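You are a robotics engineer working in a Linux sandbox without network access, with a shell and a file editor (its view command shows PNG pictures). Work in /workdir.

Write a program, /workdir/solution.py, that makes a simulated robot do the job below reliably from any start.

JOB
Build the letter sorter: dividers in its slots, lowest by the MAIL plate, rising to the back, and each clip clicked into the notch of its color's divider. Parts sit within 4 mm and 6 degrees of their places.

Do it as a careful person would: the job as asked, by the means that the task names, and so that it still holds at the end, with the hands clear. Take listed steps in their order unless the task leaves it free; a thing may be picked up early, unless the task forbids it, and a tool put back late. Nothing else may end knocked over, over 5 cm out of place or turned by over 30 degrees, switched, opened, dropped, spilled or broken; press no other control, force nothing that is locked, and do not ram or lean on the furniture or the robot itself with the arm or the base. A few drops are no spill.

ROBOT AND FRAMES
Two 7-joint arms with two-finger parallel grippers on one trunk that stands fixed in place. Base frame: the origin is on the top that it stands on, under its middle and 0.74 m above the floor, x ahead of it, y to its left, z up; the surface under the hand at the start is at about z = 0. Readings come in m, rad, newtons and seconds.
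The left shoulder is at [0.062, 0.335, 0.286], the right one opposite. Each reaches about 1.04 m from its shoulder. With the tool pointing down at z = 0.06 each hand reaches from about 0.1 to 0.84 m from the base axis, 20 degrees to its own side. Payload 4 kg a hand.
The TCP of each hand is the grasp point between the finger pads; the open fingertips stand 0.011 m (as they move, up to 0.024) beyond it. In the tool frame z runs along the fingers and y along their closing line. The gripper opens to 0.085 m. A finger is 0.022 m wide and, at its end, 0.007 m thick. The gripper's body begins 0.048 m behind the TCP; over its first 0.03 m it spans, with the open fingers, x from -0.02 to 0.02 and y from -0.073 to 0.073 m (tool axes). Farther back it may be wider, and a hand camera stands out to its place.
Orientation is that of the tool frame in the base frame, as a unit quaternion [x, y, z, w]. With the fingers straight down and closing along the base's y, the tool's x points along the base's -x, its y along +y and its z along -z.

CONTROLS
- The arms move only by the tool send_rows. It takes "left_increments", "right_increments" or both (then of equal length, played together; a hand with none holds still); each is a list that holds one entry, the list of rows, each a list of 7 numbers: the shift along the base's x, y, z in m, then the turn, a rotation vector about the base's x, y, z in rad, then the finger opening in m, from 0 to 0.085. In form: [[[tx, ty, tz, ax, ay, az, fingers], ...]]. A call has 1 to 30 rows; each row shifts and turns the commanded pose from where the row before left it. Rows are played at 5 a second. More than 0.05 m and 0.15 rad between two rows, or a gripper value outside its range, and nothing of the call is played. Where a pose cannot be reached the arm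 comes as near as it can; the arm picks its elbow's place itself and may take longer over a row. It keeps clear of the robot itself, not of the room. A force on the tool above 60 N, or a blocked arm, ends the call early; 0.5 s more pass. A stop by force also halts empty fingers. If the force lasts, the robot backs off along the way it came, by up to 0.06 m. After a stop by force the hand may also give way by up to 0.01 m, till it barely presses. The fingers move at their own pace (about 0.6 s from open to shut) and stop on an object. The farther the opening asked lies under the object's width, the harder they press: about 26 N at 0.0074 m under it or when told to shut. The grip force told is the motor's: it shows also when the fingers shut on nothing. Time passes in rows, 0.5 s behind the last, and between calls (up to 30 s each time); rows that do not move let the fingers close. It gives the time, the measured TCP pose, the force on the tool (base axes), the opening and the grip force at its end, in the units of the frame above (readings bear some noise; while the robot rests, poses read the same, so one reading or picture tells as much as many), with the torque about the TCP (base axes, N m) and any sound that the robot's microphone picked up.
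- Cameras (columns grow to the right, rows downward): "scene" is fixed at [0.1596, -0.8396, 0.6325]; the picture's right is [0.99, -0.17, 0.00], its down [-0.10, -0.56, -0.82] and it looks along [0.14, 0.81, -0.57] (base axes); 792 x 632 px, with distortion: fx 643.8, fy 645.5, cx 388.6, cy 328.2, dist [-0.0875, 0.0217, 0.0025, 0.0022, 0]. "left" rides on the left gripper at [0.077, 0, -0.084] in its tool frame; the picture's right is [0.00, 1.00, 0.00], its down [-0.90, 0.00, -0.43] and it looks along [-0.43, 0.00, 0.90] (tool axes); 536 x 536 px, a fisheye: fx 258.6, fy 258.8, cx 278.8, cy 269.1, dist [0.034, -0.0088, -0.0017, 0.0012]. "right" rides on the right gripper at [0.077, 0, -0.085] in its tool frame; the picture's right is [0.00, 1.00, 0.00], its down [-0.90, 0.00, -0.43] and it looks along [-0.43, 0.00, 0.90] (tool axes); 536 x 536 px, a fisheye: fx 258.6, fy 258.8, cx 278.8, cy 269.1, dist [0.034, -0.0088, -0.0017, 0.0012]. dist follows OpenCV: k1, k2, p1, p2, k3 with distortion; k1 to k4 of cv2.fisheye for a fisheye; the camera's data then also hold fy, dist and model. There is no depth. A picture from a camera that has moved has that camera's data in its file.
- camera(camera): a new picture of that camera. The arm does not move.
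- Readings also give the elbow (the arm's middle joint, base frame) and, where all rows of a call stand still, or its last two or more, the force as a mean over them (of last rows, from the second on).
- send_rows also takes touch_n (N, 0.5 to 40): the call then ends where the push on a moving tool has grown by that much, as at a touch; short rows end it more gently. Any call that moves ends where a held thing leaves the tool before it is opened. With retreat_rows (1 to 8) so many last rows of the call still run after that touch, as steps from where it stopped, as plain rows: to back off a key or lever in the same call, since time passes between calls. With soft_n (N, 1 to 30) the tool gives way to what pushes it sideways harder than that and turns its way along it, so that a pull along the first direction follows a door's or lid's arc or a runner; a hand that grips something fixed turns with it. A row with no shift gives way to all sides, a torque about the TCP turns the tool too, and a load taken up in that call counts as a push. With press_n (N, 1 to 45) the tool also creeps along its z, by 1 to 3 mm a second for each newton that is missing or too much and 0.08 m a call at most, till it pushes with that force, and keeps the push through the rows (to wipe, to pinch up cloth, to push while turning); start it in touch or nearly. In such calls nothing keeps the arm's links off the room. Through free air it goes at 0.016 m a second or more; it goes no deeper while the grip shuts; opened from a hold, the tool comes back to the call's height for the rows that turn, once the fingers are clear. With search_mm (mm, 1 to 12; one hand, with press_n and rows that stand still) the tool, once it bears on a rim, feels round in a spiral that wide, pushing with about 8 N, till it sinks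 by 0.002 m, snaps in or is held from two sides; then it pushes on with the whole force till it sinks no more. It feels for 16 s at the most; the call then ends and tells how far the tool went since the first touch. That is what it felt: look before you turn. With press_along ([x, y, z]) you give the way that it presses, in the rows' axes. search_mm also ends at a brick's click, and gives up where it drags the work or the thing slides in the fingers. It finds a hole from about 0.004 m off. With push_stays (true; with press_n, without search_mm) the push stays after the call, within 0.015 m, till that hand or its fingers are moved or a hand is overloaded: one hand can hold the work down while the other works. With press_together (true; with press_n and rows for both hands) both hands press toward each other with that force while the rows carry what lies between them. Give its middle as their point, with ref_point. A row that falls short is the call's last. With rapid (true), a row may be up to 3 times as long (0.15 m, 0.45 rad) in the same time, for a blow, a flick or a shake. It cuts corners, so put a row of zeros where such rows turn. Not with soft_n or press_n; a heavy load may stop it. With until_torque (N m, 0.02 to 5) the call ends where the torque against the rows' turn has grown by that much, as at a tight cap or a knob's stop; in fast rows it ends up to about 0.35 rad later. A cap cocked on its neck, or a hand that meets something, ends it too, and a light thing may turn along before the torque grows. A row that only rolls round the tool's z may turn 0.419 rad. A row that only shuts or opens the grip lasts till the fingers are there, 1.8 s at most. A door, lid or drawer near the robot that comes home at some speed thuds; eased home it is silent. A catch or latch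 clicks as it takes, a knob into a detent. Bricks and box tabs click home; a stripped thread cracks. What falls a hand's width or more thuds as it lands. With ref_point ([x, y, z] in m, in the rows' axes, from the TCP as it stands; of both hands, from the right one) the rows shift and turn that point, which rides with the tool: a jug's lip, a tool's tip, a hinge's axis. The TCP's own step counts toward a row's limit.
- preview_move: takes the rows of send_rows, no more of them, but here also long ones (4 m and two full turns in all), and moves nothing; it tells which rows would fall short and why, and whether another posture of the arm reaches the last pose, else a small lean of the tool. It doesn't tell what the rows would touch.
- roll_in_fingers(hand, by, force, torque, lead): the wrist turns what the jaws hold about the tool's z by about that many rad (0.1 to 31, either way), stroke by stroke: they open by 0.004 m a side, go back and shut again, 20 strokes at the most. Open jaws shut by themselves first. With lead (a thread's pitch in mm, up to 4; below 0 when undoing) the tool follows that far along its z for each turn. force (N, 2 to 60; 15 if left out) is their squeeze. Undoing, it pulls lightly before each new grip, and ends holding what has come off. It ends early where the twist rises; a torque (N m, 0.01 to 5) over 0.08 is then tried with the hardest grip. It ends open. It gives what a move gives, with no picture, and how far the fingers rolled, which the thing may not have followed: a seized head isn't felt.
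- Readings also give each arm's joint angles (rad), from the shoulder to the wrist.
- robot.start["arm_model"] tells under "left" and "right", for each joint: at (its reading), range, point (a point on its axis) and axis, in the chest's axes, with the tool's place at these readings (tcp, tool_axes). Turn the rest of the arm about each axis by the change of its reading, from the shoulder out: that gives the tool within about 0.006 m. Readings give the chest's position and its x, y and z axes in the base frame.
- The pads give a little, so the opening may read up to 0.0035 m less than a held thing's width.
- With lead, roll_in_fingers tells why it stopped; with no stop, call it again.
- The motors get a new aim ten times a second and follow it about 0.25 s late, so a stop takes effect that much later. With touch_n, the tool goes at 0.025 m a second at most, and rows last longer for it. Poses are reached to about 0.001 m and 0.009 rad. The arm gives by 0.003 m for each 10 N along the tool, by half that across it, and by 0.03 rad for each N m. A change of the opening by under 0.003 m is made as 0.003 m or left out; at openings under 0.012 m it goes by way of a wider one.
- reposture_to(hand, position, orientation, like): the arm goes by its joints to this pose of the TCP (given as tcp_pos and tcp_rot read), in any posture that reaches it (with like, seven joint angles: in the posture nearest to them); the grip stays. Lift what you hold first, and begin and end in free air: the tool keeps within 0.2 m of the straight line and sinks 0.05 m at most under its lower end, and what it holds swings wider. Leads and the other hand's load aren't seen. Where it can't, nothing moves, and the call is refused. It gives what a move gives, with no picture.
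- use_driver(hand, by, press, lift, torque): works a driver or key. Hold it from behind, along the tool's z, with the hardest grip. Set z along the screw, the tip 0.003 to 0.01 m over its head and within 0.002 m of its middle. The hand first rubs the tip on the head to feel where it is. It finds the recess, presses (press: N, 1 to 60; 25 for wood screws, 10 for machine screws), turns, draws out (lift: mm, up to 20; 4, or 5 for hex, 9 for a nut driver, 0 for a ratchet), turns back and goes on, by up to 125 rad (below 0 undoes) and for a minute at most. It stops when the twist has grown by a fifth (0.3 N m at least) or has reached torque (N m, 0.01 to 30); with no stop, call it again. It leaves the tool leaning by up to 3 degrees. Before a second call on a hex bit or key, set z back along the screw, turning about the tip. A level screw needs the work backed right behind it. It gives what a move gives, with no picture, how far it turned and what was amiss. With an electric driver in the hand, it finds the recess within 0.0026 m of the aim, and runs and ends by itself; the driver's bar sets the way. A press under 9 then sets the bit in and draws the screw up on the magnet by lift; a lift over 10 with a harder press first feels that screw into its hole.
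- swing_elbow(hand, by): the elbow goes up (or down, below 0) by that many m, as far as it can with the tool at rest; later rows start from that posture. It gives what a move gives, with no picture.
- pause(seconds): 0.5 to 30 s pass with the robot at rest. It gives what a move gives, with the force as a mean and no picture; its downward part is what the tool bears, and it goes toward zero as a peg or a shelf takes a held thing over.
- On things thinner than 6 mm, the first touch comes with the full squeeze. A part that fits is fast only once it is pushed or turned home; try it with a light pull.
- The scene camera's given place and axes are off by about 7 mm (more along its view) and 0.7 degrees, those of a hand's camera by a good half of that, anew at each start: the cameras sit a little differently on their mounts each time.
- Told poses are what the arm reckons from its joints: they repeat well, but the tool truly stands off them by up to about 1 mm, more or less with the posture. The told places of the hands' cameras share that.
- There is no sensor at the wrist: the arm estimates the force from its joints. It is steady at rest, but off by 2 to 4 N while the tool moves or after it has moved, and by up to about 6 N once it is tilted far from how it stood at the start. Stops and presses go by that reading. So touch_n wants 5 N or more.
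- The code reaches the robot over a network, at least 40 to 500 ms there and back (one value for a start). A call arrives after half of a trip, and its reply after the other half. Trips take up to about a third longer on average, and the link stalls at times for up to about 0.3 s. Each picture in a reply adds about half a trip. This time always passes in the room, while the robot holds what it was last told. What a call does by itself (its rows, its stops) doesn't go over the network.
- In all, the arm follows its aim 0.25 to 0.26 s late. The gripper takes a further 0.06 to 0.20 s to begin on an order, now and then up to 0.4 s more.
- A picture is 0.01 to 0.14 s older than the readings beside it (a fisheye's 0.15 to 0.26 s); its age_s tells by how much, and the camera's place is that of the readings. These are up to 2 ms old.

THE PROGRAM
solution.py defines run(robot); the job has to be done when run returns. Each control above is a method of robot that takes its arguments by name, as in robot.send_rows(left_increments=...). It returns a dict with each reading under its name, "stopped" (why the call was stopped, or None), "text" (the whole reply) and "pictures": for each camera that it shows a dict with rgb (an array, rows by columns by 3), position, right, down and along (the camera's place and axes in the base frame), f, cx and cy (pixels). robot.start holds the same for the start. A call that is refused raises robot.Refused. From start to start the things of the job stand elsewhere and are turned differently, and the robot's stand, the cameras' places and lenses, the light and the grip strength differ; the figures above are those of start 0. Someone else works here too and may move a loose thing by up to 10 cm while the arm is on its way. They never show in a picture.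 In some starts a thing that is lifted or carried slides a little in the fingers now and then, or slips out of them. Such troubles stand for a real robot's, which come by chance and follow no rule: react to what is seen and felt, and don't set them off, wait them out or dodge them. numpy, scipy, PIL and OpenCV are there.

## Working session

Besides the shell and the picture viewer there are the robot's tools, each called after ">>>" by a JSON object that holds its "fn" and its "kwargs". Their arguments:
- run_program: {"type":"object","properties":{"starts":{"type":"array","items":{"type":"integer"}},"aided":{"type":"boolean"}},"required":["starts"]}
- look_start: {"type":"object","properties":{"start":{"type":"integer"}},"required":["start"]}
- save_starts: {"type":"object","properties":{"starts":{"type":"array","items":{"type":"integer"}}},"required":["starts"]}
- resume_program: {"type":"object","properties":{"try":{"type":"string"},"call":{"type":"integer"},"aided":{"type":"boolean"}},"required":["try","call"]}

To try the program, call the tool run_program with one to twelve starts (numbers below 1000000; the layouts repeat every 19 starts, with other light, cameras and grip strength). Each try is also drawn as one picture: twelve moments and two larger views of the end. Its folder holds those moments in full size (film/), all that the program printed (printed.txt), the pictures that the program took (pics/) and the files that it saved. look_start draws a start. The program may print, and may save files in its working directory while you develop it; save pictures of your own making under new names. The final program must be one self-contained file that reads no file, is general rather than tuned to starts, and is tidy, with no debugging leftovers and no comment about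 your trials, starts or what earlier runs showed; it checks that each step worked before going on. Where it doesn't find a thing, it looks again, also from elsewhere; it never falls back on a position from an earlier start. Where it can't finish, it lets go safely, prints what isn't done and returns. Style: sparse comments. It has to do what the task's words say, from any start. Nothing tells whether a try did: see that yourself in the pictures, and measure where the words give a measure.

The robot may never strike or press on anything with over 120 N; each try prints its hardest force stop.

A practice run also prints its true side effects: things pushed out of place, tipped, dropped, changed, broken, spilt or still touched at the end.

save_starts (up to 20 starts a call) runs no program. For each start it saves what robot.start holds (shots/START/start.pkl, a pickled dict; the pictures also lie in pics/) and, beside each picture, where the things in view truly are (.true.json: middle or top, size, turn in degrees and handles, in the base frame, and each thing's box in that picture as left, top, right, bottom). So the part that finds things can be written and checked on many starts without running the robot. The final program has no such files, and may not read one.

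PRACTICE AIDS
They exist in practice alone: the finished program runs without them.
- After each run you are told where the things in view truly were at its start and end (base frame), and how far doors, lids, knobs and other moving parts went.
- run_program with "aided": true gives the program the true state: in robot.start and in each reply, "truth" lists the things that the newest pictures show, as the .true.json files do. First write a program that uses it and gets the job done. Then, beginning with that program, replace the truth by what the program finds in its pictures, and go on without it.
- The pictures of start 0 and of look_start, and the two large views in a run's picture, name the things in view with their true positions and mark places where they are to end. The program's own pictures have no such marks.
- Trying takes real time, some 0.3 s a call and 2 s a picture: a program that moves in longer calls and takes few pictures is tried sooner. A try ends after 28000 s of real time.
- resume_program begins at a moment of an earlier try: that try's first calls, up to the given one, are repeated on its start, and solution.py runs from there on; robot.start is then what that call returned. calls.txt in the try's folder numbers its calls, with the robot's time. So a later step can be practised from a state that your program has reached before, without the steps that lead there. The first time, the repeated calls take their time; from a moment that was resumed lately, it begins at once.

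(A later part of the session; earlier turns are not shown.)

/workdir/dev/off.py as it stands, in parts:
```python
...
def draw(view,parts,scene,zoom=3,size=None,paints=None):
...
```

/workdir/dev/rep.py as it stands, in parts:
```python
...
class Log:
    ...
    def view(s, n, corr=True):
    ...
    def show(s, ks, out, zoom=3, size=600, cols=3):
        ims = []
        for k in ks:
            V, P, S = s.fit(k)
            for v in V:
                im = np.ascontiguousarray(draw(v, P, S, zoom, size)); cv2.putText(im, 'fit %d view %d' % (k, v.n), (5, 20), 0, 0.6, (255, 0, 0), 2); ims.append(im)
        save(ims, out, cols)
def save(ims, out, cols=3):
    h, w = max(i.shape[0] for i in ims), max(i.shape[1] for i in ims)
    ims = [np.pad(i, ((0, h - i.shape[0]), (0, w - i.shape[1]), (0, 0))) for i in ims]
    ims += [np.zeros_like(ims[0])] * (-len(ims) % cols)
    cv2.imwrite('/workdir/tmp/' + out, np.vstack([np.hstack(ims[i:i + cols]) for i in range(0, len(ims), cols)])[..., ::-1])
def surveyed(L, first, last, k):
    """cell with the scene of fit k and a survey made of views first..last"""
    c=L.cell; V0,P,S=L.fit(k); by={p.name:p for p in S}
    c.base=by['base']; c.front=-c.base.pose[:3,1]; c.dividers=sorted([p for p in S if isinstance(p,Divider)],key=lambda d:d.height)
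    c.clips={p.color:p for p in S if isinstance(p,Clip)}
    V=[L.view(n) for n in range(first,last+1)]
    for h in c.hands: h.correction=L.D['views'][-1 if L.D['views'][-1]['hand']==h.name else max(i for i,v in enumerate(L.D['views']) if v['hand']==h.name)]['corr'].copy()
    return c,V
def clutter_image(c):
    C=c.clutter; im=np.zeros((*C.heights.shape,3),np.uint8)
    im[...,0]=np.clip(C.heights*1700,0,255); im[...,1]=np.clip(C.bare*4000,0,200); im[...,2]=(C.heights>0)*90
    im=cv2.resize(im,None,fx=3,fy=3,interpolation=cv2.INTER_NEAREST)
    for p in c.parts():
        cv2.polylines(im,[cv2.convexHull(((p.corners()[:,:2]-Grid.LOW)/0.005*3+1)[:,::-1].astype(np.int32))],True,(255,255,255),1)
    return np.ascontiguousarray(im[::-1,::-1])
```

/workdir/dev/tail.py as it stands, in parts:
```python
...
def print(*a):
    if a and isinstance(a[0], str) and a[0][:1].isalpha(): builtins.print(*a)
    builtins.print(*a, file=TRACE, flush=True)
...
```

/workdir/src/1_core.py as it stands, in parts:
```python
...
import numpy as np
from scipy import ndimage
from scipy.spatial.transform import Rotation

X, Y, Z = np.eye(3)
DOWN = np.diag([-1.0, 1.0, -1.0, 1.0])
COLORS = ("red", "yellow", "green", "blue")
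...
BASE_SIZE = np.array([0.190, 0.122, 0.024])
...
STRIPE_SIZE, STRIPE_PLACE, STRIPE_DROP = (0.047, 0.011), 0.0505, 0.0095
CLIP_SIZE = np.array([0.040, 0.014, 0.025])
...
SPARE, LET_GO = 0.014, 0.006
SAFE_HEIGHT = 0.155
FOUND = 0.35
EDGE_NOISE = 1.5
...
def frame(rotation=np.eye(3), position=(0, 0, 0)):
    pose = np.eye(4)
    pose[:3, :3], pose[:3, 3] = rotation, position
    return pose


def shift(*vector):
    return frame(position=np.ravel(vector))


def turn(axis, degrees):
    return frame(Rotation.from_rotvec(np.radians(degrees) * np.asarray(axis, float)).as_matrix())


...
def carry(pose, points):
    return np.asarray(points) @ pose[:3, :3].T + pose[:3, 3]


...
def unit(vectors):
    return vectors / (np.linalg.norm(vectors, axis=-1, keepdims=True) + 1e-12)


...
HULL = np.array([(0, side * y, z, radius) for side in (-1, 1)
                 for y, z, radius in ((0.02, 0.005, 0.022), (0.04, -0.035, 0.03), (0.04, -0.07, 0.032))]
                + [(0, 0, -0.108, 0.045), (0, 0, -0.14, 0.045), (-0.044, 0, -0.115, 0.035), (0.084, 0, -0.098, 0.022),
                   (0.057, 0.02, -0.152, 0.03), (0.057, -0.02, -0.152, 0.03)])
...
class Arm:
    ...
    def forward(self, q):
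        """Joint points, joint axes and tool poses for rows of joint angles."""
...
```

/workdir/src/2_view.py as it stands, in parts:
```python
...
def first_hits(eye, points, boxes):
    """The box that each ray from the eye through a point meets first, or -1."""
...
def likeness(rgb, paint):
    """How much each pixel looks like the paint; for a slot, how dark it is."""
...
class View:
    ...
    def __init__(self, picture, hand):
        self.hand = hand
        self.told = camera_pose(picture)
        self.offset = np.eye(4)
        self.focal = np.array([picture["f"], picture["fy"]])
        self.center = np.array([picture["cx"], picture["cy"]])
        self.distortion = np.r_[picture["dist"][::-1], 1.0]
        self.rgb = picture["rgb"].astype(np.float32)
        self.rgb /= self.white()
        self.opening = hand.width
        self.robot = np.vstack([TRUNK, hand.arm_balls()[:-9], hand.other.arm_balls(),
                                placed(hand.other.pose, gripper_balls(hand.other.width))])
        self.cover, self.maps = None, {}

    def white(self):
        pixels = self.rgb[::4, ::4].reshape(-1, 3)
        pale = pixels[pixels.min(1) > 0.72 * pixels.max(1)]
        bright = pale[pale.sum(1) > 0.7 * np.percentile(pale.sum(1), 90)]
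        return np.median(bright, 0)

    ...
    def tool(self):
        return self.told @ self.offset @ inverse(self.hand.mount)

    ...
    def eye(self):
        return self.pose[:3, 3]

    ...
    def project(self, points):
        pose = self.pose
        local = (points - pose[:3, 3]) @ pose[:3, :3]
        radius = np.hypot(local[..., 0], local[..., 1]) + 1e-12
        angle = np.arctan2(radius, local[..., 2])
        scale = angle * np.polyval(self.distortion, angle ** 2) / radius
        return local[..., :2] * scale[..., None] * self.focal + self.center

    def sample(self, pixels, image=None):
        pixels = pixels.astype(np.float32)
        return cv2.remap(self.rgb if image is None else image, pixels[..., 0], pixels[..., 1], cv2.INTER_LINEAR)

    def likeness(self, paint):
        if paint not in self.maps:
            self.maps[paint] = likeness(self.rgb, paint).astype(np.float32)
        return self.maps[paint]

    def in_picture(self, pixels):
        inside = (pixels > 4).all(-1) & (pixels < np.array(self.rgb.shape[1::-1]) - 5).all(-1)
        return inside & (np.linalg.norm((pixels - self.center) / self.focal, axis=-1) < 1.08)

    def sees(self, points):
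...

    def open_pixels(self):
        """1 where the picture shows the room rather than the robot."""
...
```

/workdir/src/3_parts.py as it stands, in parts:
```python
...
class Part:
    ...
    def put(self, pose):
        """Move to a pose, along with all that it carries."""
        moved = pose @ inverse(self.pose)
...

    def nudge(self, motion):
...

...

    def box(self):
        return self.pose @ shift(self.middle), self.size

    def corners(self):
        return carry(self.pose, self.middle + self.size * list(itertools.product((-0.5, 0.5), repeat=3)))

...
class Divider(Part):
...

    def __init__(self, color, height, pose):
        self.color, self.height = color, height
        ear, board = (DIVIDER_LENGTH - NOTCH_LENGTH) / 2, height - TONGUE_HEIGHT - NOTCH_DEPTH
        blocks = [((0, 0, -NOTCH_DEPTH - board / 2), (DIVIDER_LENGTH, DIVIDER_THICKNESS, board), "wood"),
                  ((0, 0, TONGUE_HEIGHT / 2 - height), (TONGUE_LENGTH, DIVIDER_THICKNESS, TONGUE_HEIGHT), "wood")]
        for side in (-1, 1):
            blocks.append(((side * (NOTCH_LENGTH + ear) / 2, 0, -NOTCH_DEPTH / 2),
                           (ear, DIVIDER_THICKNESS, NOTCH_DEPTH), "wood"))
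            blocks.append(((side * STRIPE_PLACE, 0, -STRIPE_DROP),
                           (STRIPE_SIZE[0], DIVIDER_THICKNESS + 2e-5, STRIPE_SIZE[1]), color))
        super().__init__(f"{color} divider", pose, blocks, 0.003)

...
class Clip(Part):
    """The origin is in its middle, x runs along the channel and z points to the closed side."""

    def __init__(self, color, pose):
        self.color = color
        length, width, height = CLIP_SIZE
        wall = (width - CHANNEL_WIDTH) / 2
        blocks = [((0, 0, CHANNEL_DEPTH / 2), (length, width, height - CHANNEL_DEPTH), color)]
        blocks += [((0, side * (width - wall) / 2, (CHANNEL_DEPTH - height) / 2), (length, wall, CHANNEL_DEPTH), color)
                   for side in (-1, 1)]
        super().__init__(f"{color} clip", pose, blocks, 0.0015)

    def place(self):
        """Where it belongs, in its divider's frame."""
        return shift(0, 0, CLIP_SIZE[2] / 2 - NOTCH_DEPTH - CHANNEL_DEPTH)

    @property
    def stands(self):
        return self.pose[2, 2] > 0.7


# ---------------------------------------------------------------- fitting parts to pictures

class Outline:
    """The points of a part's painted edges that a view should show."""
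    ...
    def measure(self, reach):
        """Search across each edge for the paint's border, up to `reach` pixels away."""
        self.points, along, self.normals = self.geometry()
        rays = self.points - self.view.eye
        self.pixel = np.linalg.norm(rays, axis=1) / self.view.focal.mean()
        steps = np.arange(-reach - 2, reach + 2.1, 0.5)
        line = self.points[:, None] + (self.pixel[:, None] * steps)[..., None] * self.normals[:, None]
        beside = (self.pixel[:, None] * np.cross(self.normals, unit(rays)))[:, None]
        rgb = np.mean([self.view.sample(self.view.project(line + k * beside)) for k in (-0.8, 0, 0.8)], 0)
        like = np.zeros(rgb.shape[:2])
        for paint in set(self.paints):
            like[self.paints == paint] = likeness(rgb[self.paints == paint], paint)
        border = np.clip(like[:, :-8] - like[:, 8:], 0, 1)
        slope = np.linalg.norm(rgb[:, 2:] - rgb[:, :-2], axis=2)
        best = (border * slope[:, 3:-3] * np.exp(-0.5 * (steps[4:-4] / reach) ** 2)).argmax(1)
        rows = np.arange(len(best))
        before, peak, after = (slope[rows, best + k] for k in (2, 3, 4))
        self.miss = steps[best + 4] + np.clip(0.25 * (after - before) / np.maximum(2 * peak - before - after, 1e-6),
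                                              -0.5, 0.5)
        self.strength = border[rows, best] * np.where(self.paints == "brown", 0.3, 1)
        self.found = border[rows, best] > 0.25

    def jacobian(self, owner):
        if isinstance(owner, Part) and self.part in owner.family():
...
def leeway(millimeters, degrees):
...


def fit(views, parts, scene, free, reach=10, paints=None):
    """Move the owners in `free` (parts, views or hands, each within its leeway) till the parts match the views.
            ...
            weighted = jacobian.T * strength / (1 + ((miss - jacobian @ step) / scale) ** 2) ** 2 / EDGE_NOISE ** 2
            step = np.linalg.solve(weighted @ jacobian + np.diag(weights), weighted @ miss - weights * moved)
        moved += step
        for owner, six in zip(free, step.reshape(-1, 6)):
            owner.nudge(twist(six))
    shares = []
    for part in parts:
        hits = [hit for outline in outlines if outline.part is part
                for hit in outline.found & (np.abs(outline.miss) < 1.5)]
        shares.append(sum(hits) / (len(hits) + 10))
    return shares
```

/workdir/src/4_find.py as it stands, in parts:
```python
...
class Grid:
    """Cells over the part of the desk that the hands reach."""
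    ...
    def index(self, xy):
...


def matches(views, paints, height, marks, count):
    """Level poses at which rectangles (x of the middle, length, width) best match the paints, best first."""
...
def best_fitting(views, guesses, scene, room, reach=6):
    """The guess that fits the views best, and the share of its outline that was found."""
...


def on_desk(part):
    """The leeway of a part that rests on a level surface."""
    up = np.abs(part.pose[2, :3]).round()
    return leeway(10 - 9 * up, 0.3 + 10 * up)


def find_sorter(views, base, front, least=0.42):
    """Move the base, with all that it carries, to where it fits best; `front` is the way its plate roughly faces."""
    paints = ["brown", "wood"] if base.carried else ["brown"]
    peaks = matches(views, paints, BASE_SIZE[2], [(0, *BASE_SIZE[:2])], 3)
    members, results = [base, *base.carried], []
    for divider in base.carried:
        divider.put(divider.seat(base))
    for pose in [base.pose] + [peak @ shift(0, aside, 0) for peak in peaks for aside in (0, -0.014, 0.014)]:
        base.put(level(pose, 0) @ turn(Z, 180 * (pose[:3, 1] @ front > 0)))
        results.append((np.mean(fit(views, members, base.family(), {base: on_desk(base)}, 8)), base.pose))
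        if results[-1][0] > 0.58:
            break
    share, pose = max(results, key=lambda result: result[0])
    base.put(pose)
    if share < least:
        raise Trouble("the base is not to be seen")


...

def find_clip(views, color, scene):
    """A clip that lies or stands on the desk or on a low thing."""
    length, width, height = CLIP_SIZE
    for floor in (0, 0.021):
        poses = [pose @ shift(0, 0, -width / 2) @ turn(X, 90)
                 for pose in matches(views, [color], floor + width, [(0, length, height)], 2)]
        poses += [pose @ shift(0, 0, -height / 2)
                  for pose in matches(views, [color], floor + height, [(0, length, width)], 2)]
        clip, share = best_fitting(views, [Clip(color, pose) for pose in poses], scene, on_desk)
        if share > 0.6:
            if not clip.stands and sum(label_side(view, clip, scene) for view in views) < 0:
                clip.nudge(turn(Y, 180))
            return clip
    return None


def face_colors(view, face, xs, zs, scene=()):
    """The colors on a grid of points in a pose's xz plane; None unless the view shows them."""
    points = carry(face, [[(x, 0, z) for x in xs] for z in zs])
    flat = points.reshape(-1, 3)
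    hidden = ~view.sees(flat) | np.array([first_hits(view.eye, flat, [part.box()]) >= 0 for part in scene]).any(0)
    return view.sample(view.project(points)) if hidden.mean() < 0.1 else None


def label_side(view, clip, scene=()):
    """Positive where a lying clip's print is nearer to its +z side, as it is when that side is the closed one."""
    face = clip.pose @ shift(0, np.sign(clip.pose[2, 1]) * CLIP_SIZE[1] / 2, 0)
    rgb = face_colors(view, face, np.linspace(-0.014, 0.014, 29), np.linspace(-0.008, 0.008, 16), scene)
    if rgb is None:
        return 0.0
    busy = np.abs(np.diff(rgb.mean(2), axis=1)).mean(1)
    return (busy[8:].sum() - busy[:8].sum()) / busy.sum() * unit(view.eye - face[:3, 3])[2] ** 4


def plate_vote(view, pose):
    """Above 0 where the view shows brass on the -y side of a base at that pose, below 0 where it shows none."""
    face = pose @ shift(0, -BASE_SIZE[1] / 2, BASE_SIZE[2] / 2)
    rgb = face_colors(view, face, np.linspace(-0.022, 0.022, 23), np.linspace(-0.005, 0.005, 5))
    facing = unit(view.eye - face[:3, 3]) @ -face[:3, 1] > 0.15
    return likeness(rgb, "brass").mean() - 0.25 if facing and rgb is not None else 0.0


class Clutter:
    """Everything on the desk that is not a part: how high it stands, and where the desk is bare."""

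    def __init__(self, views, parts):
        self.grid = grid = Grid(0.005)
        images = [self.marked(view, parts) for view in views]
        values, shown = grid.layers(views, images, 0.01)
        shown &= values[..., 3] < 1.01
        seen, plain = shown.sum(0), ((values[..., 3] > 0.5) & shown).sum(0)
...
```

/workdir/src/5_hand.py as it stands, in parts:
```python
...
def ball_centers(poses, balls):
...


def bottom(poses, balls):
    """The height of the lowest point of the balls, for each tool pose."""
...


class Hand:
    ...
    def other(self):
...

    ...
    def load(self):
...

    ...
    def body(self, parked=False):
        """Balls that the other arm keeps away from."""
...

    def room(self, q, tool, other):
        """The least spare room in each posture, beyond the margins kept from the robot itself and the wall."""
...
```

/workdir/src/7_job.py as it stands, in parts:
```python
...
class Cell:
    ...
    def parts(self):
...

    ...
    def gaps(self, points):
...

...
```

```bash
cd /workdir && grep -h SLIP runs/018_*/trace.txt runs/015_*/trace.txt | cut -c1-330; tail -32 runs/018_start16/trace.txt | grep -v "divider 0\." | cut -c1-170; grep -h "held" runs/018_start1[46]/trace.txt | cut -c1-70; grep -B8 -A3 "no hand" runs/018_start15/trace.txt | cut -c1-170
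```

```text
       SLIP at 663.8 red clip tcp [220.  40. 156.] from [387. 175.  36.] stopped in row 3 (right hand): the held thing left the tool; the commanded pose is now the measured one []
       SLIP at 627.8 red clip tcp [ 166. -104.  110.] from [ 166. -104.   35.] stopped in row 6 (left hand): the held thing left the tool; the commanded pose is now the measured one []
       SLIP at 983.0 yellow clip tcp [ 241. -281.  136.] from [ 242. -282.   35.] stopped in row 8 (left hand): the held thing left the tool; the commanded pose is now the measured one []
       SLIP at 1242.3 green clip tcp [ 234. -356.   86.] from [ 284. -428.   25.] stopped in row 8 (right hand): the held thing left the tool; the commanded pose is now the measured one []
      fit#67 [96] yellow clip 0.86 [-0.4, -0.0, 0.4, -0.0, -1.0, 0.0]
       held [1.0, -0.0, 23.7, -0.0, 179.1, 0.0] corr [-0.67, -1.72, 2.13, 0.05, 0.27, 0.39]
       settle [-0.1, -0.3, 0.7, -0.1, -0.0, 0.1]
       feel 19.1 of 21.0 off [-0.3, -0.2, 0.2] 
       press True off [-0.5, 0.5, -1.3] [-2.3, 2.5, 17.1]
  1127 mount_clip green clip green divider
       plans 0 cpu 0.0 []
       plans 20 cpu 0.7 [(2.79, 'left', [0.0, 21.0, -6.0], 15, [0.28, -0.41, 0.01])]
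      fit#70 [97] green clip 0.91 [0.1, -0.2, 0.6, -0.0, -0.2, 0.0]
      fit#71 [98] green clip 0.89 [-0.7, 0.0, 0.8, 0.0, -0.5, 0.0]
       settle [0.1, -0.3, -0.3, 0.3, 0.3, 0.3]
       settle [-0.0, 0.5, 0.0, -0.0, -0.2, -0.1]
       grip left 0.04 25.0 [0.3, 0.4, -0.8]
  1154 set_down left
       refused left [ 1.28  1.13  0.24  0.38 -0.32  1.39 -2.76]
       refused left [ 1.28  1.13  0.24  0.38 -0.32  1.39 -2.76]
       settle [0.0, -0.9, -0.6, -0.4, 0.3, -0.2]
       feel 30.6 of 40.0  snap
       plans 4 cpu 0.4 [(0.96, 'right', [0.0, 19.0, 15.0], 45, [0.22, -0.34, 0.01])]
      fit#72 [99] green clip 0.91 [-0.6, -0.1, -1.9, 0.0, 2.4, 0.0]
      fit#73 [100] green clip 0.91 [-0.6, -0.7, 0.1, 0.0, -1.7, 0.0]
       settle [0.1, 0.4, 0.6, -0.4, -0.0, -0.4]
       settle [0.4, 0.3, 0.4, -0.3, 0.0, -0.4]
       grip right 0.04 23.8 [-1.5, -2.5, 0.1]
  1228 set_down right
       SLIP at 1242.3 green clip tcp [ 234. -356.   86.] from [ 284. -428.   25.] stopped in row 8 (right hand): the held thing left the tool; the commanded pose is now t
Looking again: the green clip slipped out of the fingers.
  1242 back_off 
Not done: the green clip is not clicked on; the blue clip is not clicked on.
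cpu 85.790736961
       held [0.6, 0.0, 3.8, -0.0, 179.7, -0.0] corr [1.78, 2.24, -1.81
       held [1.3, 0.0, -5.2, 180.0, -0.0, 0.1] corr [1.14, -1.42, -1.7
       held [1.7, 0.0, -4.0, 180.0, 0.0, 0.7] corr [1.0, -1.42, -1.78,
       search 14.5 off [-0.1, -0.6, 0.1]   it sank and bears again, or
       held [-1.6, 0.0, -3.0, 0.0, 179.8, -0.0] corr [1.48, 2.24, -1.8
       SLIP at 663.8 red clip tcp [220.  40. 156.] from [387. 175.  36
       held [-0.9, 0.0, 26.9, -0.0, 179.6, 0.0] corr [0.93, -1.42, -1.
       held [1.4, 0.0, 2.9, 180.0, -0.0, 0.3] corr [-3.3, -3.06, -6.3,
       search 10.8 off [1.2, -0.2, 1.3]   it sank and bears again, or 
       held [5.0, -0.0, -3.1, -178.9, -0.0, -20.1] corr [-3.19, -3.06,
       held [-5.5, 0.0, -3.9, 0.0, -167.7, 0.0] corr [-3.58, -3.06, -6
       search 13.4 off [0.9, -0.3, 0.7]   it sank and bears again, or 
       held [1.3, 0.0, -4.2, 0.0, 180.0, 0.0] corr [-0.4, -1.72, 2.13,
       SLIP at 627.8 red clip tcp [ 166. -104.  110.] from [ 166. -104
       held [-0.3, 0.0, 23.5, -0.0, 179.9, -0.0] corr [-0.69, -1.72, 2
       SLIP at 983.0 yellow clip tcp [ 241. -281.  136.] from [ 242. -
       held [1.0, -0.0, 23.7, -0.0, 179.1, 0.0] corr [-0.67, -1.72, 2.
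       SLIP at 1242.3 green clip tcp [ 234. -356.   86.] from [ 284. -
       feel 27.9 of 40.0  
       plans 6 cpu 0.1 [(0.26, 'right', [0.0, 0.0, 23.0], 0, [0.22, 0.04, 0.07])]
       no travel left [ 1.28  1.03  0.22  0.78 -0.6   0.77 -2.48] [-0.38  0.17 -0.07  1.57  0.01  1.41  0.31]
       no travel left [ 1.28  1.03  0.22  0.78 -0.6   0.77 -2.48] [-0.38  0.17 -0.07  1.57  0.01  1.41  0.31]
       no travel left [ 1.28  1.03  0.22  0.78 -0.6   0.77 -2.48] [-0.38  0.17 -0.07  1.57  0.01  1.41  0.31]
       no travel left [ 1.28  1.03  0.22  0.78 -0.6   0.77 -2.48] [-0.38  0.17 -0.07  1.57  0.01  1.41  0.31]
       no travel left [ 1.28  1.03  0.22  0.78 -0.6   0.77 -2.48] [-0.38  0.17 -0.07  1.57  0.01  1.41  0.31]
       no travel left [ 1.28  1.03  0.22  0.78 -0.6   0.77 -2.48] [-0.38  0.17 -0.07  1.57  0.01  1.41  0.31]
Looking again: no hand can take the red clip.
   555 back_off 
       no travel left [ 1.28  1.03  0.22  0.78 -0.6   0.77 -2.48] [-0.38  0.17 -0.07  1.57  0.01  1.41  0.31]
       no travel left [ 1.28  1.03  0.22  0.78 -0.6   0.77 -2.48] [-0.38  0.17 -0.07  1.57  0.01  1.41  0.31]
```

```bash
cd /workdir/dev && cat > t14.py <<'E'
exec(open('/workdir/dev/rep.py').read())
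L=Log('018_start13'); L.show([53,54,56],'a.png',zoom=3,size=600)
E
python t14.py
```

```text
(no output)
```

View /workdir/tmp/a.png

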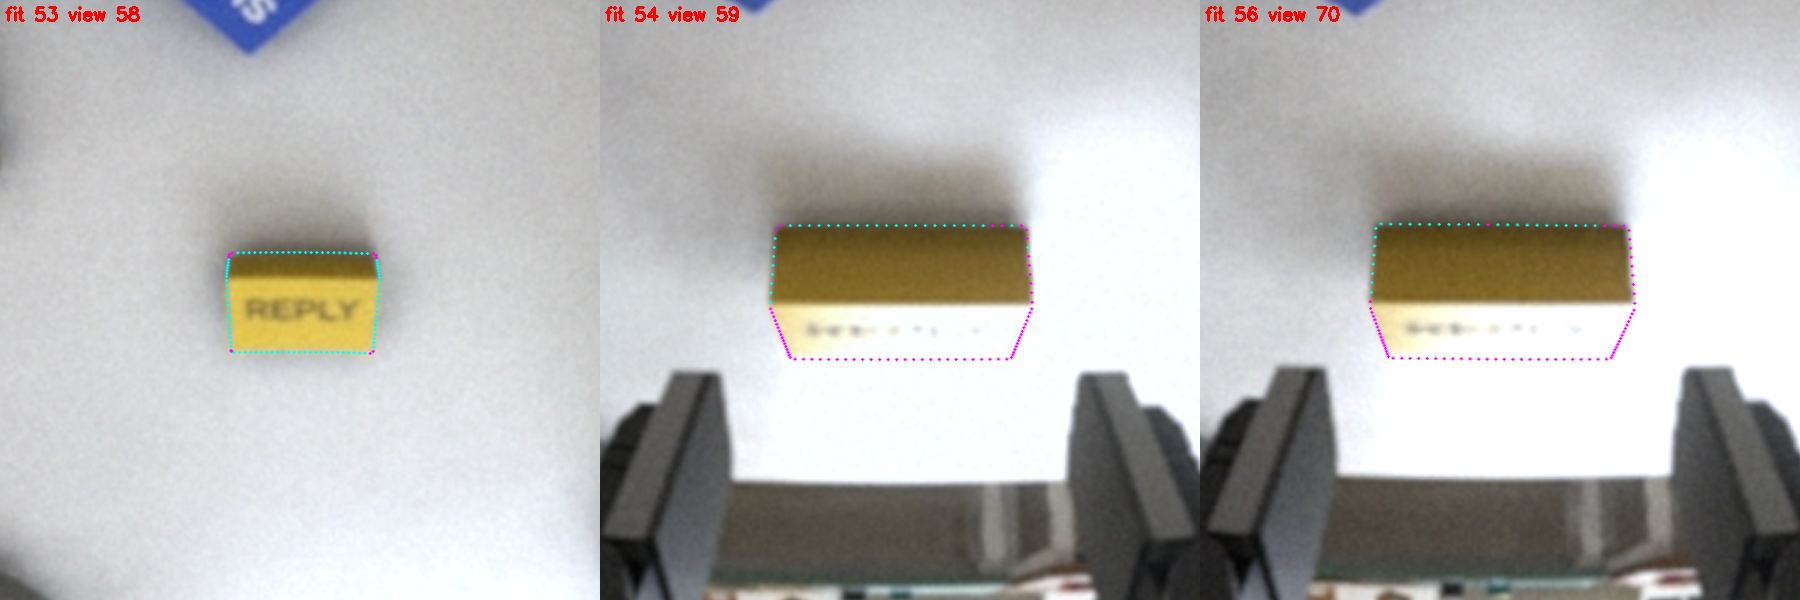

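```bash
cd /workdir/dev && cat > t15.py <<'E'
exec(open('/workdir/dev/rep.py').read())
ims=[]
for run,a,b,k in (('018_start14',66,74,48),('018_start16',56,64,46),('018_start13',60,68,55)):
    L=Log(run); c,V=surveyed(L,a,b,k)
    c.clutter=Clutter(V,c.parts()); ims.append(clutter_image(c))
save(ims,'b.png',1)
a=cv2.imread('/workdir/tmp/b.png'); b=cv2.imread('/workdir/shots/14/pics/000_scene.png'); b=cv2.resize(b,None,fx=1.5,fy=1.5)
b=np.pad(b,((0,a.shape[0]-b.shape[0]),(0,0),(0,0)))
cv2.imwrite('/workdir/tmp/a.png',np.hstack([a,b]))
E
python t15.py
```

```text
(no output)
```

View /workdir/tmp/a.png

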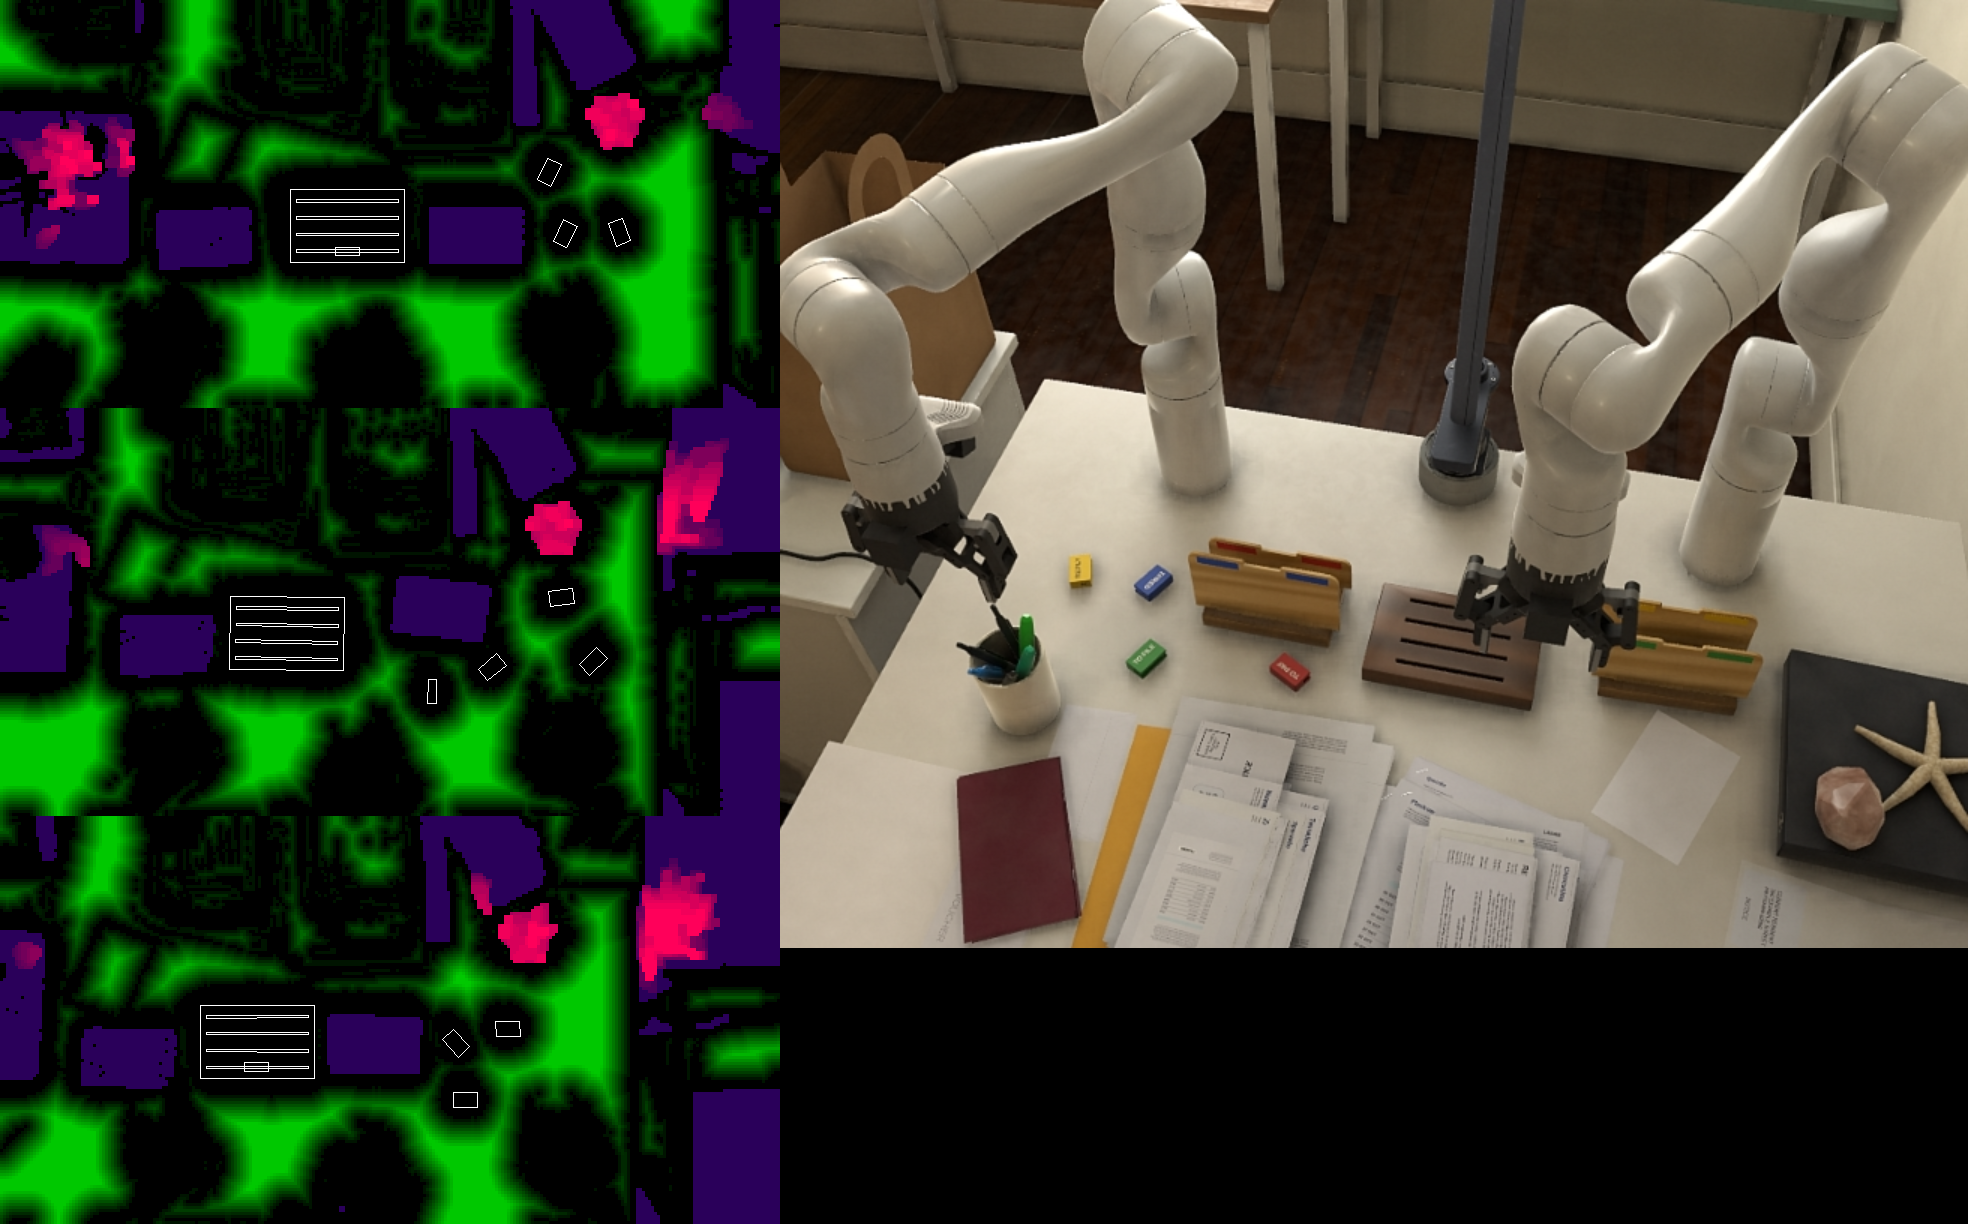

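```bash
cd /workdir/dev && cat > t16.py <<'E'
exec(open('/workdir/dev/rep.py').read())
def setq(c,h,q):
    q=np.array(q); p=h.arm.forward(q)[2][0]; c.reply=dict(c.reply); c.reply[h.name+'_joint angles']=q; c.reply[h.name+'_tcp_pos']=p[:3,3]; c.reply[h.name+'_tcp_rot']=Rotation.from_matrix(p[:3,:3]).as_quat()
def why(h,a,b):
    c=h.cell; tool=HULL; other=h.other.body()
    q=np.linspace(a,b,12); poses=h.arm.forward(q)[2]; path=poses[:,:3,3]
    print('dev',np.linalg.norm(path - np.linspace(path[0], path[-1], len(q)), axis=1).max(),'\nroom',h.room(q,tool,other)*1000,'\nlow',bottom(poses,tool)*1000,'\ngaps',(c.gaps(ball_centers(poses, tool)) - tool[:, 3]).min(1)*1000, '\nends',path[0],path[-1],poses[0][:3,2],poses[-1][:3,2])
L=Log('018_start14'); c,V=surveyed(L,66,74,48); c.clutter=Clutter(V,c.parts())
R,Lf=c.hands; setq(c,R,R.home); setq(c,Lf,Lf.home)
print(R.home,Lf.home)
for g in ([ 1.14,1.11,-0.58,0.71,0.9,0.85,2.5 ],[ 1.07,1.09,-0.71,0.93,1.29,0.72,2.18]):
    why(Lf,Lf.home,np.array(g))
why(Lf,np.array([1.28,1.03,0.22,0.78,-0.6,0.77,-2.48]),Lf.home)
print(R.arm.low,R.arm.high)
E
python t16.py; python - <<'E'
import json,glob
for s in (13,14):
    t=json.load(open(glob.glob('/workdir/shots/%d/pics/*scene.true.json'%s)[0]))
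    t=t if isinstance(t,list) else t.get('things',t)
    for x in t:
        c=x.get('centre') or x.get('middle') or x.get('top')
        if c and (c[1]<-0.45 or c[1]>0.5 or 'rack' in x['name'] or 'holder' in x['name'] or 'stand' in x['name']): print(s,{k:v for k,v in x.items() if k not in('box',)})
E
```

```text
[-0.38  0.17 -0.07  1.57  0.01  1.41  0.31] [-0.38  0.17 -0.07  1.57  0.01  1.41  0.31]
dev 0.27111934170265234 
room [ 98.   141.64 206.5  225.91 225.96 223.49 214.25 195.89 112.47  24.44 -38.26  24.37] 
low [313.   303.08 292.36 280.81 268.45 255.34 241.53 227.08 211.98 196.13 179.34 161.32] 
gaps [102.5  125.01 154.45 202.17 268.25 311.99 298.39 236.31 175.2   76.48  27.04  55.69] 
ends [0.42 0.45 0.34] [ 0.33 -0.48  0.19] [-0.  0. -1.] [ 0.31 -0.53 -0.79]
dev 0.2900611668599612 
room [ 98.   134.75 192.45 225.89 225.96 224.55 217.66 204.49 126.4   38.25 -24.29  15.13] 
low [313.   297.98 283.81 270.09 256.56 243.06 229.56 216.06 202.6  189.13 175.51 161.46] 
gaps [102.5  123.26 150.6  194.   256.61 308.46 293.27 235.42 180.69  78.22  25.74  59.33] 
ends [0.42 0.45 0.34] [ 0.33 -0.49  0.19] [-0.  0. -1.] [ 0.35 -0.61 -0.7 ]
dev 0.26219791420801725 
room [ 19.4  -27.31  17.78 115.21 185.55 206.5  220.02 225.72 225.93 210.48 148.64  98.  ] 
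low [161.95 178.46 194.46 210.18 225.59 240.6  255.08 268.84 281.7  293.44 303.92 313.  ] 
gaps [ 76.13  28.49  58.52 149.89 228.51 289.23 306.27 274.32 214.19 158.22 123.04 102.5 ] 
ends [ 0.29 -0.49  0.19] [0.42 0.45 0.34] [-0.01 -0.62 -0.78] [-0.  0. -1.]
[-3.05 -2.2  -3.05  0.03 -3.05 -2.04 -3.05] [3.05 2.2  3.05 2.53 3.05 2.04 3.05]
```

```bash
cd /workdir && cp -r src bak/src_018 && python - <<'E'
def sub(p, a, b, n=1):
    s=open(p).read(); assert s.count(a)>=1, (p,a); open(p,'w').write(s.replace(a,b) if n==0 else s.replace(a,b,n))
def between(p, a, b, new):
    s=open(p).read(); i=s.index(a); j=s.index(b,i) if b else len(s); open(p,'w').write(s[:i]+new+s[j:])
sub('src/1_core.py','from scipy import ndimage\n','from scipy import ndimage\nfrom scipy.sparse.csgraph import dijkstra\n')
sub('src/1_core.py','SAFE_HEIGHT = 0.155\n','STANDOFF = 0.045\nSAFE_HEIGHT = 0.155\n')

# view
sub('src/2_view.py','        self.rgb /= self.white()\n','        self.glare = (np.median(self.rgb, axis=2) > 245).astype(np.float32)\n        self.rgb /= self.white()\n')

# parts
sub('src/3_parts.py','''        self.found = border[rows, best] > 0.25
''','''        self.found = border[rows, best] > 0.25
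        self.washed_out = self.view.sample(self.view.project(line[:, int(2 * reach), None]), self.view.glare)[:, 0] > 0.5
''')
sub('src/3_parts.py','for hit in outline.found & (np.abs(outline.miss) < 1.5)]','for hit in (outline.found & (np.abs(outline.miss) < 1.5))[~outline.washed_out]]')
sub('src/3_parts.py','''
    @property
    def stands(self):
        return self.pose[2, 2] > 0.7
''','')
sub('src/3_parts.py','''    def box(self):
''','''    @property
    def up(self):
        """Which of its axes points upward the most."""
        axis = np.abs(self.pose[2, :3]).argmax()
        return np.eye(3)[axis] * np.sign(self.pose[2, axis])

    def box(self):
''')
sub('src/3_parts.py','''    def __init__(self, color, height, pose):
''','''    MARK = np.array([STRIPE_PLACE, 0, -STRIPE_DROP])

    def __init__(self, color, height, pose):
''')
sub('src/3_parts.py','''    def __init__(self, color, pose):
''','''    MARK = np.zeros(3)

    def __init__(self, color, pose):
''')

# find
between('src/4_find.py','def on_desk(part):','def find_sorter','''def resting(part):
    """The leeway of a part that lies on a level surface, or else leans on something."""
    if part.pose[2, :3] @ part.up < 0.995:
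        return leeway(3, 3)
    return leeway(10 - 9 * np.abs(part.up), 0.3 + 10 * np.abs(part.up))


''')
sub('src/4_find.py','on_desk','resting',0)
between('src/4_find.py','def find_clip(','class Clutter','''def find_clip(views, color, scene):
    """A clip that rests on the desk or on a low thing, or else wherever it has fallen."""
    length, width, height = CLIP_SIZE
    for floor in (0, 0.021):
        poses = [pose @ shift(0, 0, -width / 2) @ turn(X, 90)
                 for pose in matches(views, [color], floor + width, [(0, length, height)], 2)]
        poses += [pose @ shift(0, 0, -height / 2)
                  for pose in matches(views, [color], floor + height, [(0, length, width)], 2)]
        clip, share = best_fitting(views, [Clip(color, pose) for pose in poses], scene, resting)
        if share > 0.68:
            break
    else:
        clip = find_fallen(views, Clip(color, np.eye(4)), scene)
    if clip and closed_side(views, clip, scene) < 0:
        clip.nudge(turn(X, 180))
    return clip


def without_parts(view, paint, scene):
    """The likeness to a paint, blanked where the known parts bear it."""
    image = view.likeness(paint).copy()
    for part in scene:
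        for center, size, _ in (block for block in part.blocks if block[2] == paint):
            corners = carry(part.pose, center + CORNERS * np.add(size, 0.004))
            if view.in_picture(view.project(corners)).any():
                cv2.fillConvexPoly(image, cv2.convexHull(view.project(corners).astype(np.int32)), 0)
    return cv2.GaussianBlur(image, (0, 0), 1.5) * view.open_pixels()


def color_peaks(views, images, count):
    """The places in the room at which the views agree most on small patches in their images."""
    grid, heights = Grid(0.004), np.arange(0.004, 0.135, 0.006)
    patches = [image - cv2.morphologyEx(image, cv2.MORPH_OPEN, np.ones((31, 31))) for image in images]
    layers = (grid.layers(views, patches, height) for height in heights)
    score = ndimage.gaussian_filter([values.sum(0) / (shown.sum(0) + 2) for values, shown in layers], (0.6, 1.5, 1.5))
    peaks = map(tuple, np.argwhere((score == ndimage.maximum_filter(score, 9)) & (score > 0.04)))
    return [np.r_[grid.xy[cell[1:]], heights[cell[0]]] for cell in sorted(peaks, key=lambda cell: -score[cell])[:count]]


def find_fallen(views, part, scene):
    """Look for a part in any pose: try many turns about each patch of its color, and fit the likeliest."""
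    images = {paint: [without_parts(view, paint, scene) for view in views] for *_, paint in part.blocks}
    turns = Rotation.random(15000, random_state=0).as_matrix()
    results = [(0, part.pose)]
    for peak in color_peaks(views, images[part.color], 5):
        score = 0
        for center, size, paint in part.blocks:
            points = peak + (center + 0.85 * CORNERS * size - part.MARK) @ turns.transpose(0, 2, 1)
            seen = sum(view.sample(view.project(points), image) for view, image in zip(views, images[paint]))
            score += seen.mean(1) - 200 * np.clip(-0.006 - points[..., 2].min(1), 0, None)
        for _ in range(6):
            rotation = turns[score.argmax()]
            score[(np.abs(rotation.T @ turns).diagonal(0, 1, 2) > 0.93).all(1)] = -np.inf
            part.put(frame(rotation, peak - rotation @ part.MARK))
            results.append((fit(views, [part], scene, {part: leeway(10, 20)}, 8)[0], part.pose))
        if max(share for share, _ in results) > 0.68:
            break
    share, pose = max(results, key=lambda result: result[0])
    part.put(pose)
    return part if share > 0.45 else None


def face_colors(view, pose, normal, spans, scene=()):
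    """The colors on a grid (xs, ys, zs) of a face, and how squarely the view shows it: 0 where it doesn't."""
    points = carry(pose, np.stack(np.meshgrid(*spans, indexing="ij"), -1).squeeze())
    flat = points.reshape(-1, 3)
    hidden = ~view.sees(flat) | np.array([first_hits(view.eye, flat, [part.box()]) >= 0 for part in scene]).any(0)
    facing = max(unit(view.eye - flat.mean(0)) @ pose[:3, :3] @ normal, 0)
    return view.sample(view.project(points)), facing * (hidden.mean() < 0.1)


def clip_marks(view, pose, scene):
    """How well the view shows a clip's channel, and the print beside its closed side, where the pose has them."""
    half, across, marks = CLIP_SIZE / 2, (-0.0048, 0, 0.0048), 0
    faces = [(-Z, np.linspace(-0.015, 0.015, 9), -half[2], 0.2)]
    faces += [(side * X, side * half[0], np.linspace(-0.01, -0.004, 4), 0) for side in (-1, 1)]
    for normal, xs, zs, expected in faces:
        rgb, facing = face_colors(view, pose, normal, (xs, across, zs), scene)
        wall, channel, other_wall = np.log(rgb + 0.03).mean(int(normal[0] != 0))
        contrast = min(np.abs(channel - wall).max(), np.abs(channel - other_wall).max())
        marks += facing ** 2 * (min(contrast, 0.6) - expected)
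    for side in (-1, 1):
        spans = np.linspace(-0.014, 0.014, 29), side * half[1], np.linspace(-0.008, 0.008, 16)
        rgb, facing = face_colors(view, pose, side * Y, spans, scene)
        busy = np.abs(np.diff(rgb.mean(2), axis=0)).mean(0) + 1e-3
        marks += facing ** 4 * busy[8:].sum() / busy.sum()
    return marks


def closed_side(views, clip, scene):
    """Above 0 where the views bear out which side of the clip is the closed one, below 0 where it is the other."""
    scene = [part for part in scene if part is not clip]
    return sum(clip_marks(view, clip.pose, scene) - clip_marks(view, clip.pose @ turn(X, 180), scene) for view in views)


def plate_vote(view, pose):
    """Above 0 where the view shows brass on the -y side of a base at that pose, below 0 where it shows none."""
    spans = np.linspace(-0.022, 0.022, 23), -BASE_SIZE[1] / 2, BASE_SIZE[2] / 2 + np.linspace(-0.005, 0.005, 5)
    rgb, facing = face_colors(view, pose, -Y, spans)
    return likeness(rgb, "brass").mean() - 0.25 if facing > 0.15 else 0.0


''')
sub('src/1_core.py','DOWN = np.diag','CORNERS = np.array(list(itertools.product((-0.5, 0.5), repeat=3)))\nDOWN = np.diag')
sub('src/3_parts.py','self.middle + self.size * list(itertools.product((-0.5, 0.5), repeat=3))','self.middle + self.size * CORNERS')
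sub('src/7_job.py','on_desk','resting',0)
E
cd dev && cat > t17.py <<'E'
exec(open('/workdir/dev/rep.py').read())
import time
for run in ('018_start13','018_start14','018_start15','018_start16','017_start9','017_start12'):
    L=Log(run); out=[]
    for k,F in enumerate(L.D['fits']):
        if F['parts'][0][0]=='Clip':
            V,P,S=L.fit(k); sh=fit(V,P,S,{P[0]:leeway(0.01,0.01)},3)[0]
            if sh>0.2: out.append('%s%s %.2f/%.2f'%(P[0].color[0],'xyz'[np.abs(P[0].up).argmax()],sh,closed_side(V,P[0],S)))
    print(run,' | '.join(out))
E
python t17.py
```

```text
018_start13 ry 0.92/0.46 | ry 0.91/0.62 | rz 0.65/0.12 | rz 0.73/0.13 | rz 0.72/0.00 | yy 0.82/0.32 | yy 0.91/0.32 | yy 0.82/0.21 | yy 0.44/0.09 | yy 0.81/0.21 | yy 0.27/0.05 | yy 0.83/0.24 | yy 0.28/0.09 | yy 0.80/0.19 | yy 0.39/0.07
018_start14 ry 0.89/0.34 | ry 0.87/0.36 | ry 0.91/0.10 | rz 0.68/0.17 | rz 0.85/0.19 | yy 0.87/0.29 | yy 0.91/0.10 | yz 0.65/0.08 | yz 0.86/0.22 | yz 0.87/0.00 | gy 0.89/0.55 | gy 0.91/0.32
018_start15 ry 0.89/0.81 | ry 0.62/0.75 | rz 0.62/0.16 | rz 0.86/0.19 | rz 0.65/0.00 | yy 0.89/0.61 | yy 0.79/0.66 | yz 0.82/0.05 | yz 0.92/0.21 | yz 0.86/0.00 | gy 0.89/0.50 | gy 0.90/0.19 | gy 0.90/0.38 | gy 0.91/0.10 | gz 0.88/0.17 | gz 0.90/0.18 | gz 0.81/0.00 | by 0.88/0.53 | by 0.91/0.38 | by 0.91/0.75 | by 0.84/0.69 | bz 0.91/0.17 | bz 0.91/0.21 | bz 0.82/0.00
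018_start16 ry 0.90/0.70 | ry 0.91/0.37 | ry 0.91/0.57 | ry 0.91/0.73 | rz 0.79/0.15 | rz 0.92/0.21 | rz 0.86/0.15 | rz 0.91/0.21 | rz 0.84/0.00 | yy 0.90/0.71 | yy 0.79/0.60 | yy 0.89/0.78 | yy 0.83/0.58 | yz 0.78/0.13 | yz 0.88/0.20 | yz 0.72/0.07 | yz 0.89/0.09 | yz 0.86/0.00 | gy 0.91/0.51 | gy 0.89/0.24 | gy 0.91/0.78 | gy 0.91/0.75
017_start9 ry 0.89/0.37 | ry 0.90/0.30 | ry 0.91/0.59 | ry 0.63/0.56 | rz 0.77/0.18 | rz 0.82/0.17 | rz 0.91/0.31 | rz 0.65/0.15 | rz 0.85/0.20 | rz 0.77/0.16 | rz 0.91/0.20 | rz 0.56/0.16 | rz 0.84/0.19 | rz 0.64/0.16 | rz 0.82/0.19 | rz 0.73/0.15 | rz 0.77/0.19 | rz 0.77/0.16 | rz 0.91/0.20 | rz 0.78/0.16 | rz 0.91/0.19 | rz 0.73/0.16 | rz 0.91/0.20 | rz 0.78/0.16 | rz 0.91/0.21
017_start12 ry 0.84/0.59 | ry 0.89/0.35 | ry 0.85/0.60 | ry 0.91/0.67 | rz 0.78/0.15 | rz 0.92/0.20 | rz 0.76/0.15 | rz 0.92/0.21 | rz 0.76/0.15 | rz 0.91/0.20 | rz 0.78/0.15 | rz 0.90/0.21 | rz 0.82/0.16 | rz 0.92/0.21 | rz 0.80/0.15 | rz 0.91/0.20 | rz 0.75/0.15 | rz 0.91/0.21 | rz 0.76/0.16 | rz 0.92/0.21 | rz 0.76/0.14 | rz 0.91/0.20 | rz 0.79/0.15 | rz 0.92/0.21 | rz 0.82/0.16 | rz 0.91/0.21 | rz 0.79/0.15 | rz 0.92/0.21 | rz 0.83/0.15 | rz 0.92/0.19
```

```bash
cd /workdir/dev && cat > t14.py <<'E'
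exec(open('/workdir/dev/rep.py').read())
L=Log('018_start13'); raw=cv2.imread(L.files[59])[...,::-1]; V,P,S=L.fit(54); 
uv=V[0].project(carry(P[0].pose,[(x,0.007*np.sign(P[0].pose[2,1]),-0.008) for x in (-0.018,0,0.018,0.03)])).astype(int); print([raw[v,u].tolist() for u,v in uv], V[0].white() , raw.max((0,1)))
ims=[]
for run,ks in (('018_start13',(42,43,48)),('018_start14',(44,50)),('018_start15',(41,))):
    L=Log(run)
    for k in ks:
        V,P,S=L.fit(k); ims.append(np.ascontiguousarray(draw(V[0],P,S,5,450)))
save(ims,'a.png',3)
E
python t14.py
```

```text
[[255, 255, 255], [255, 255, 255], [252, 241, 182], [228, 229, 223]] [1. 1. 1.] [255 255 255]
```

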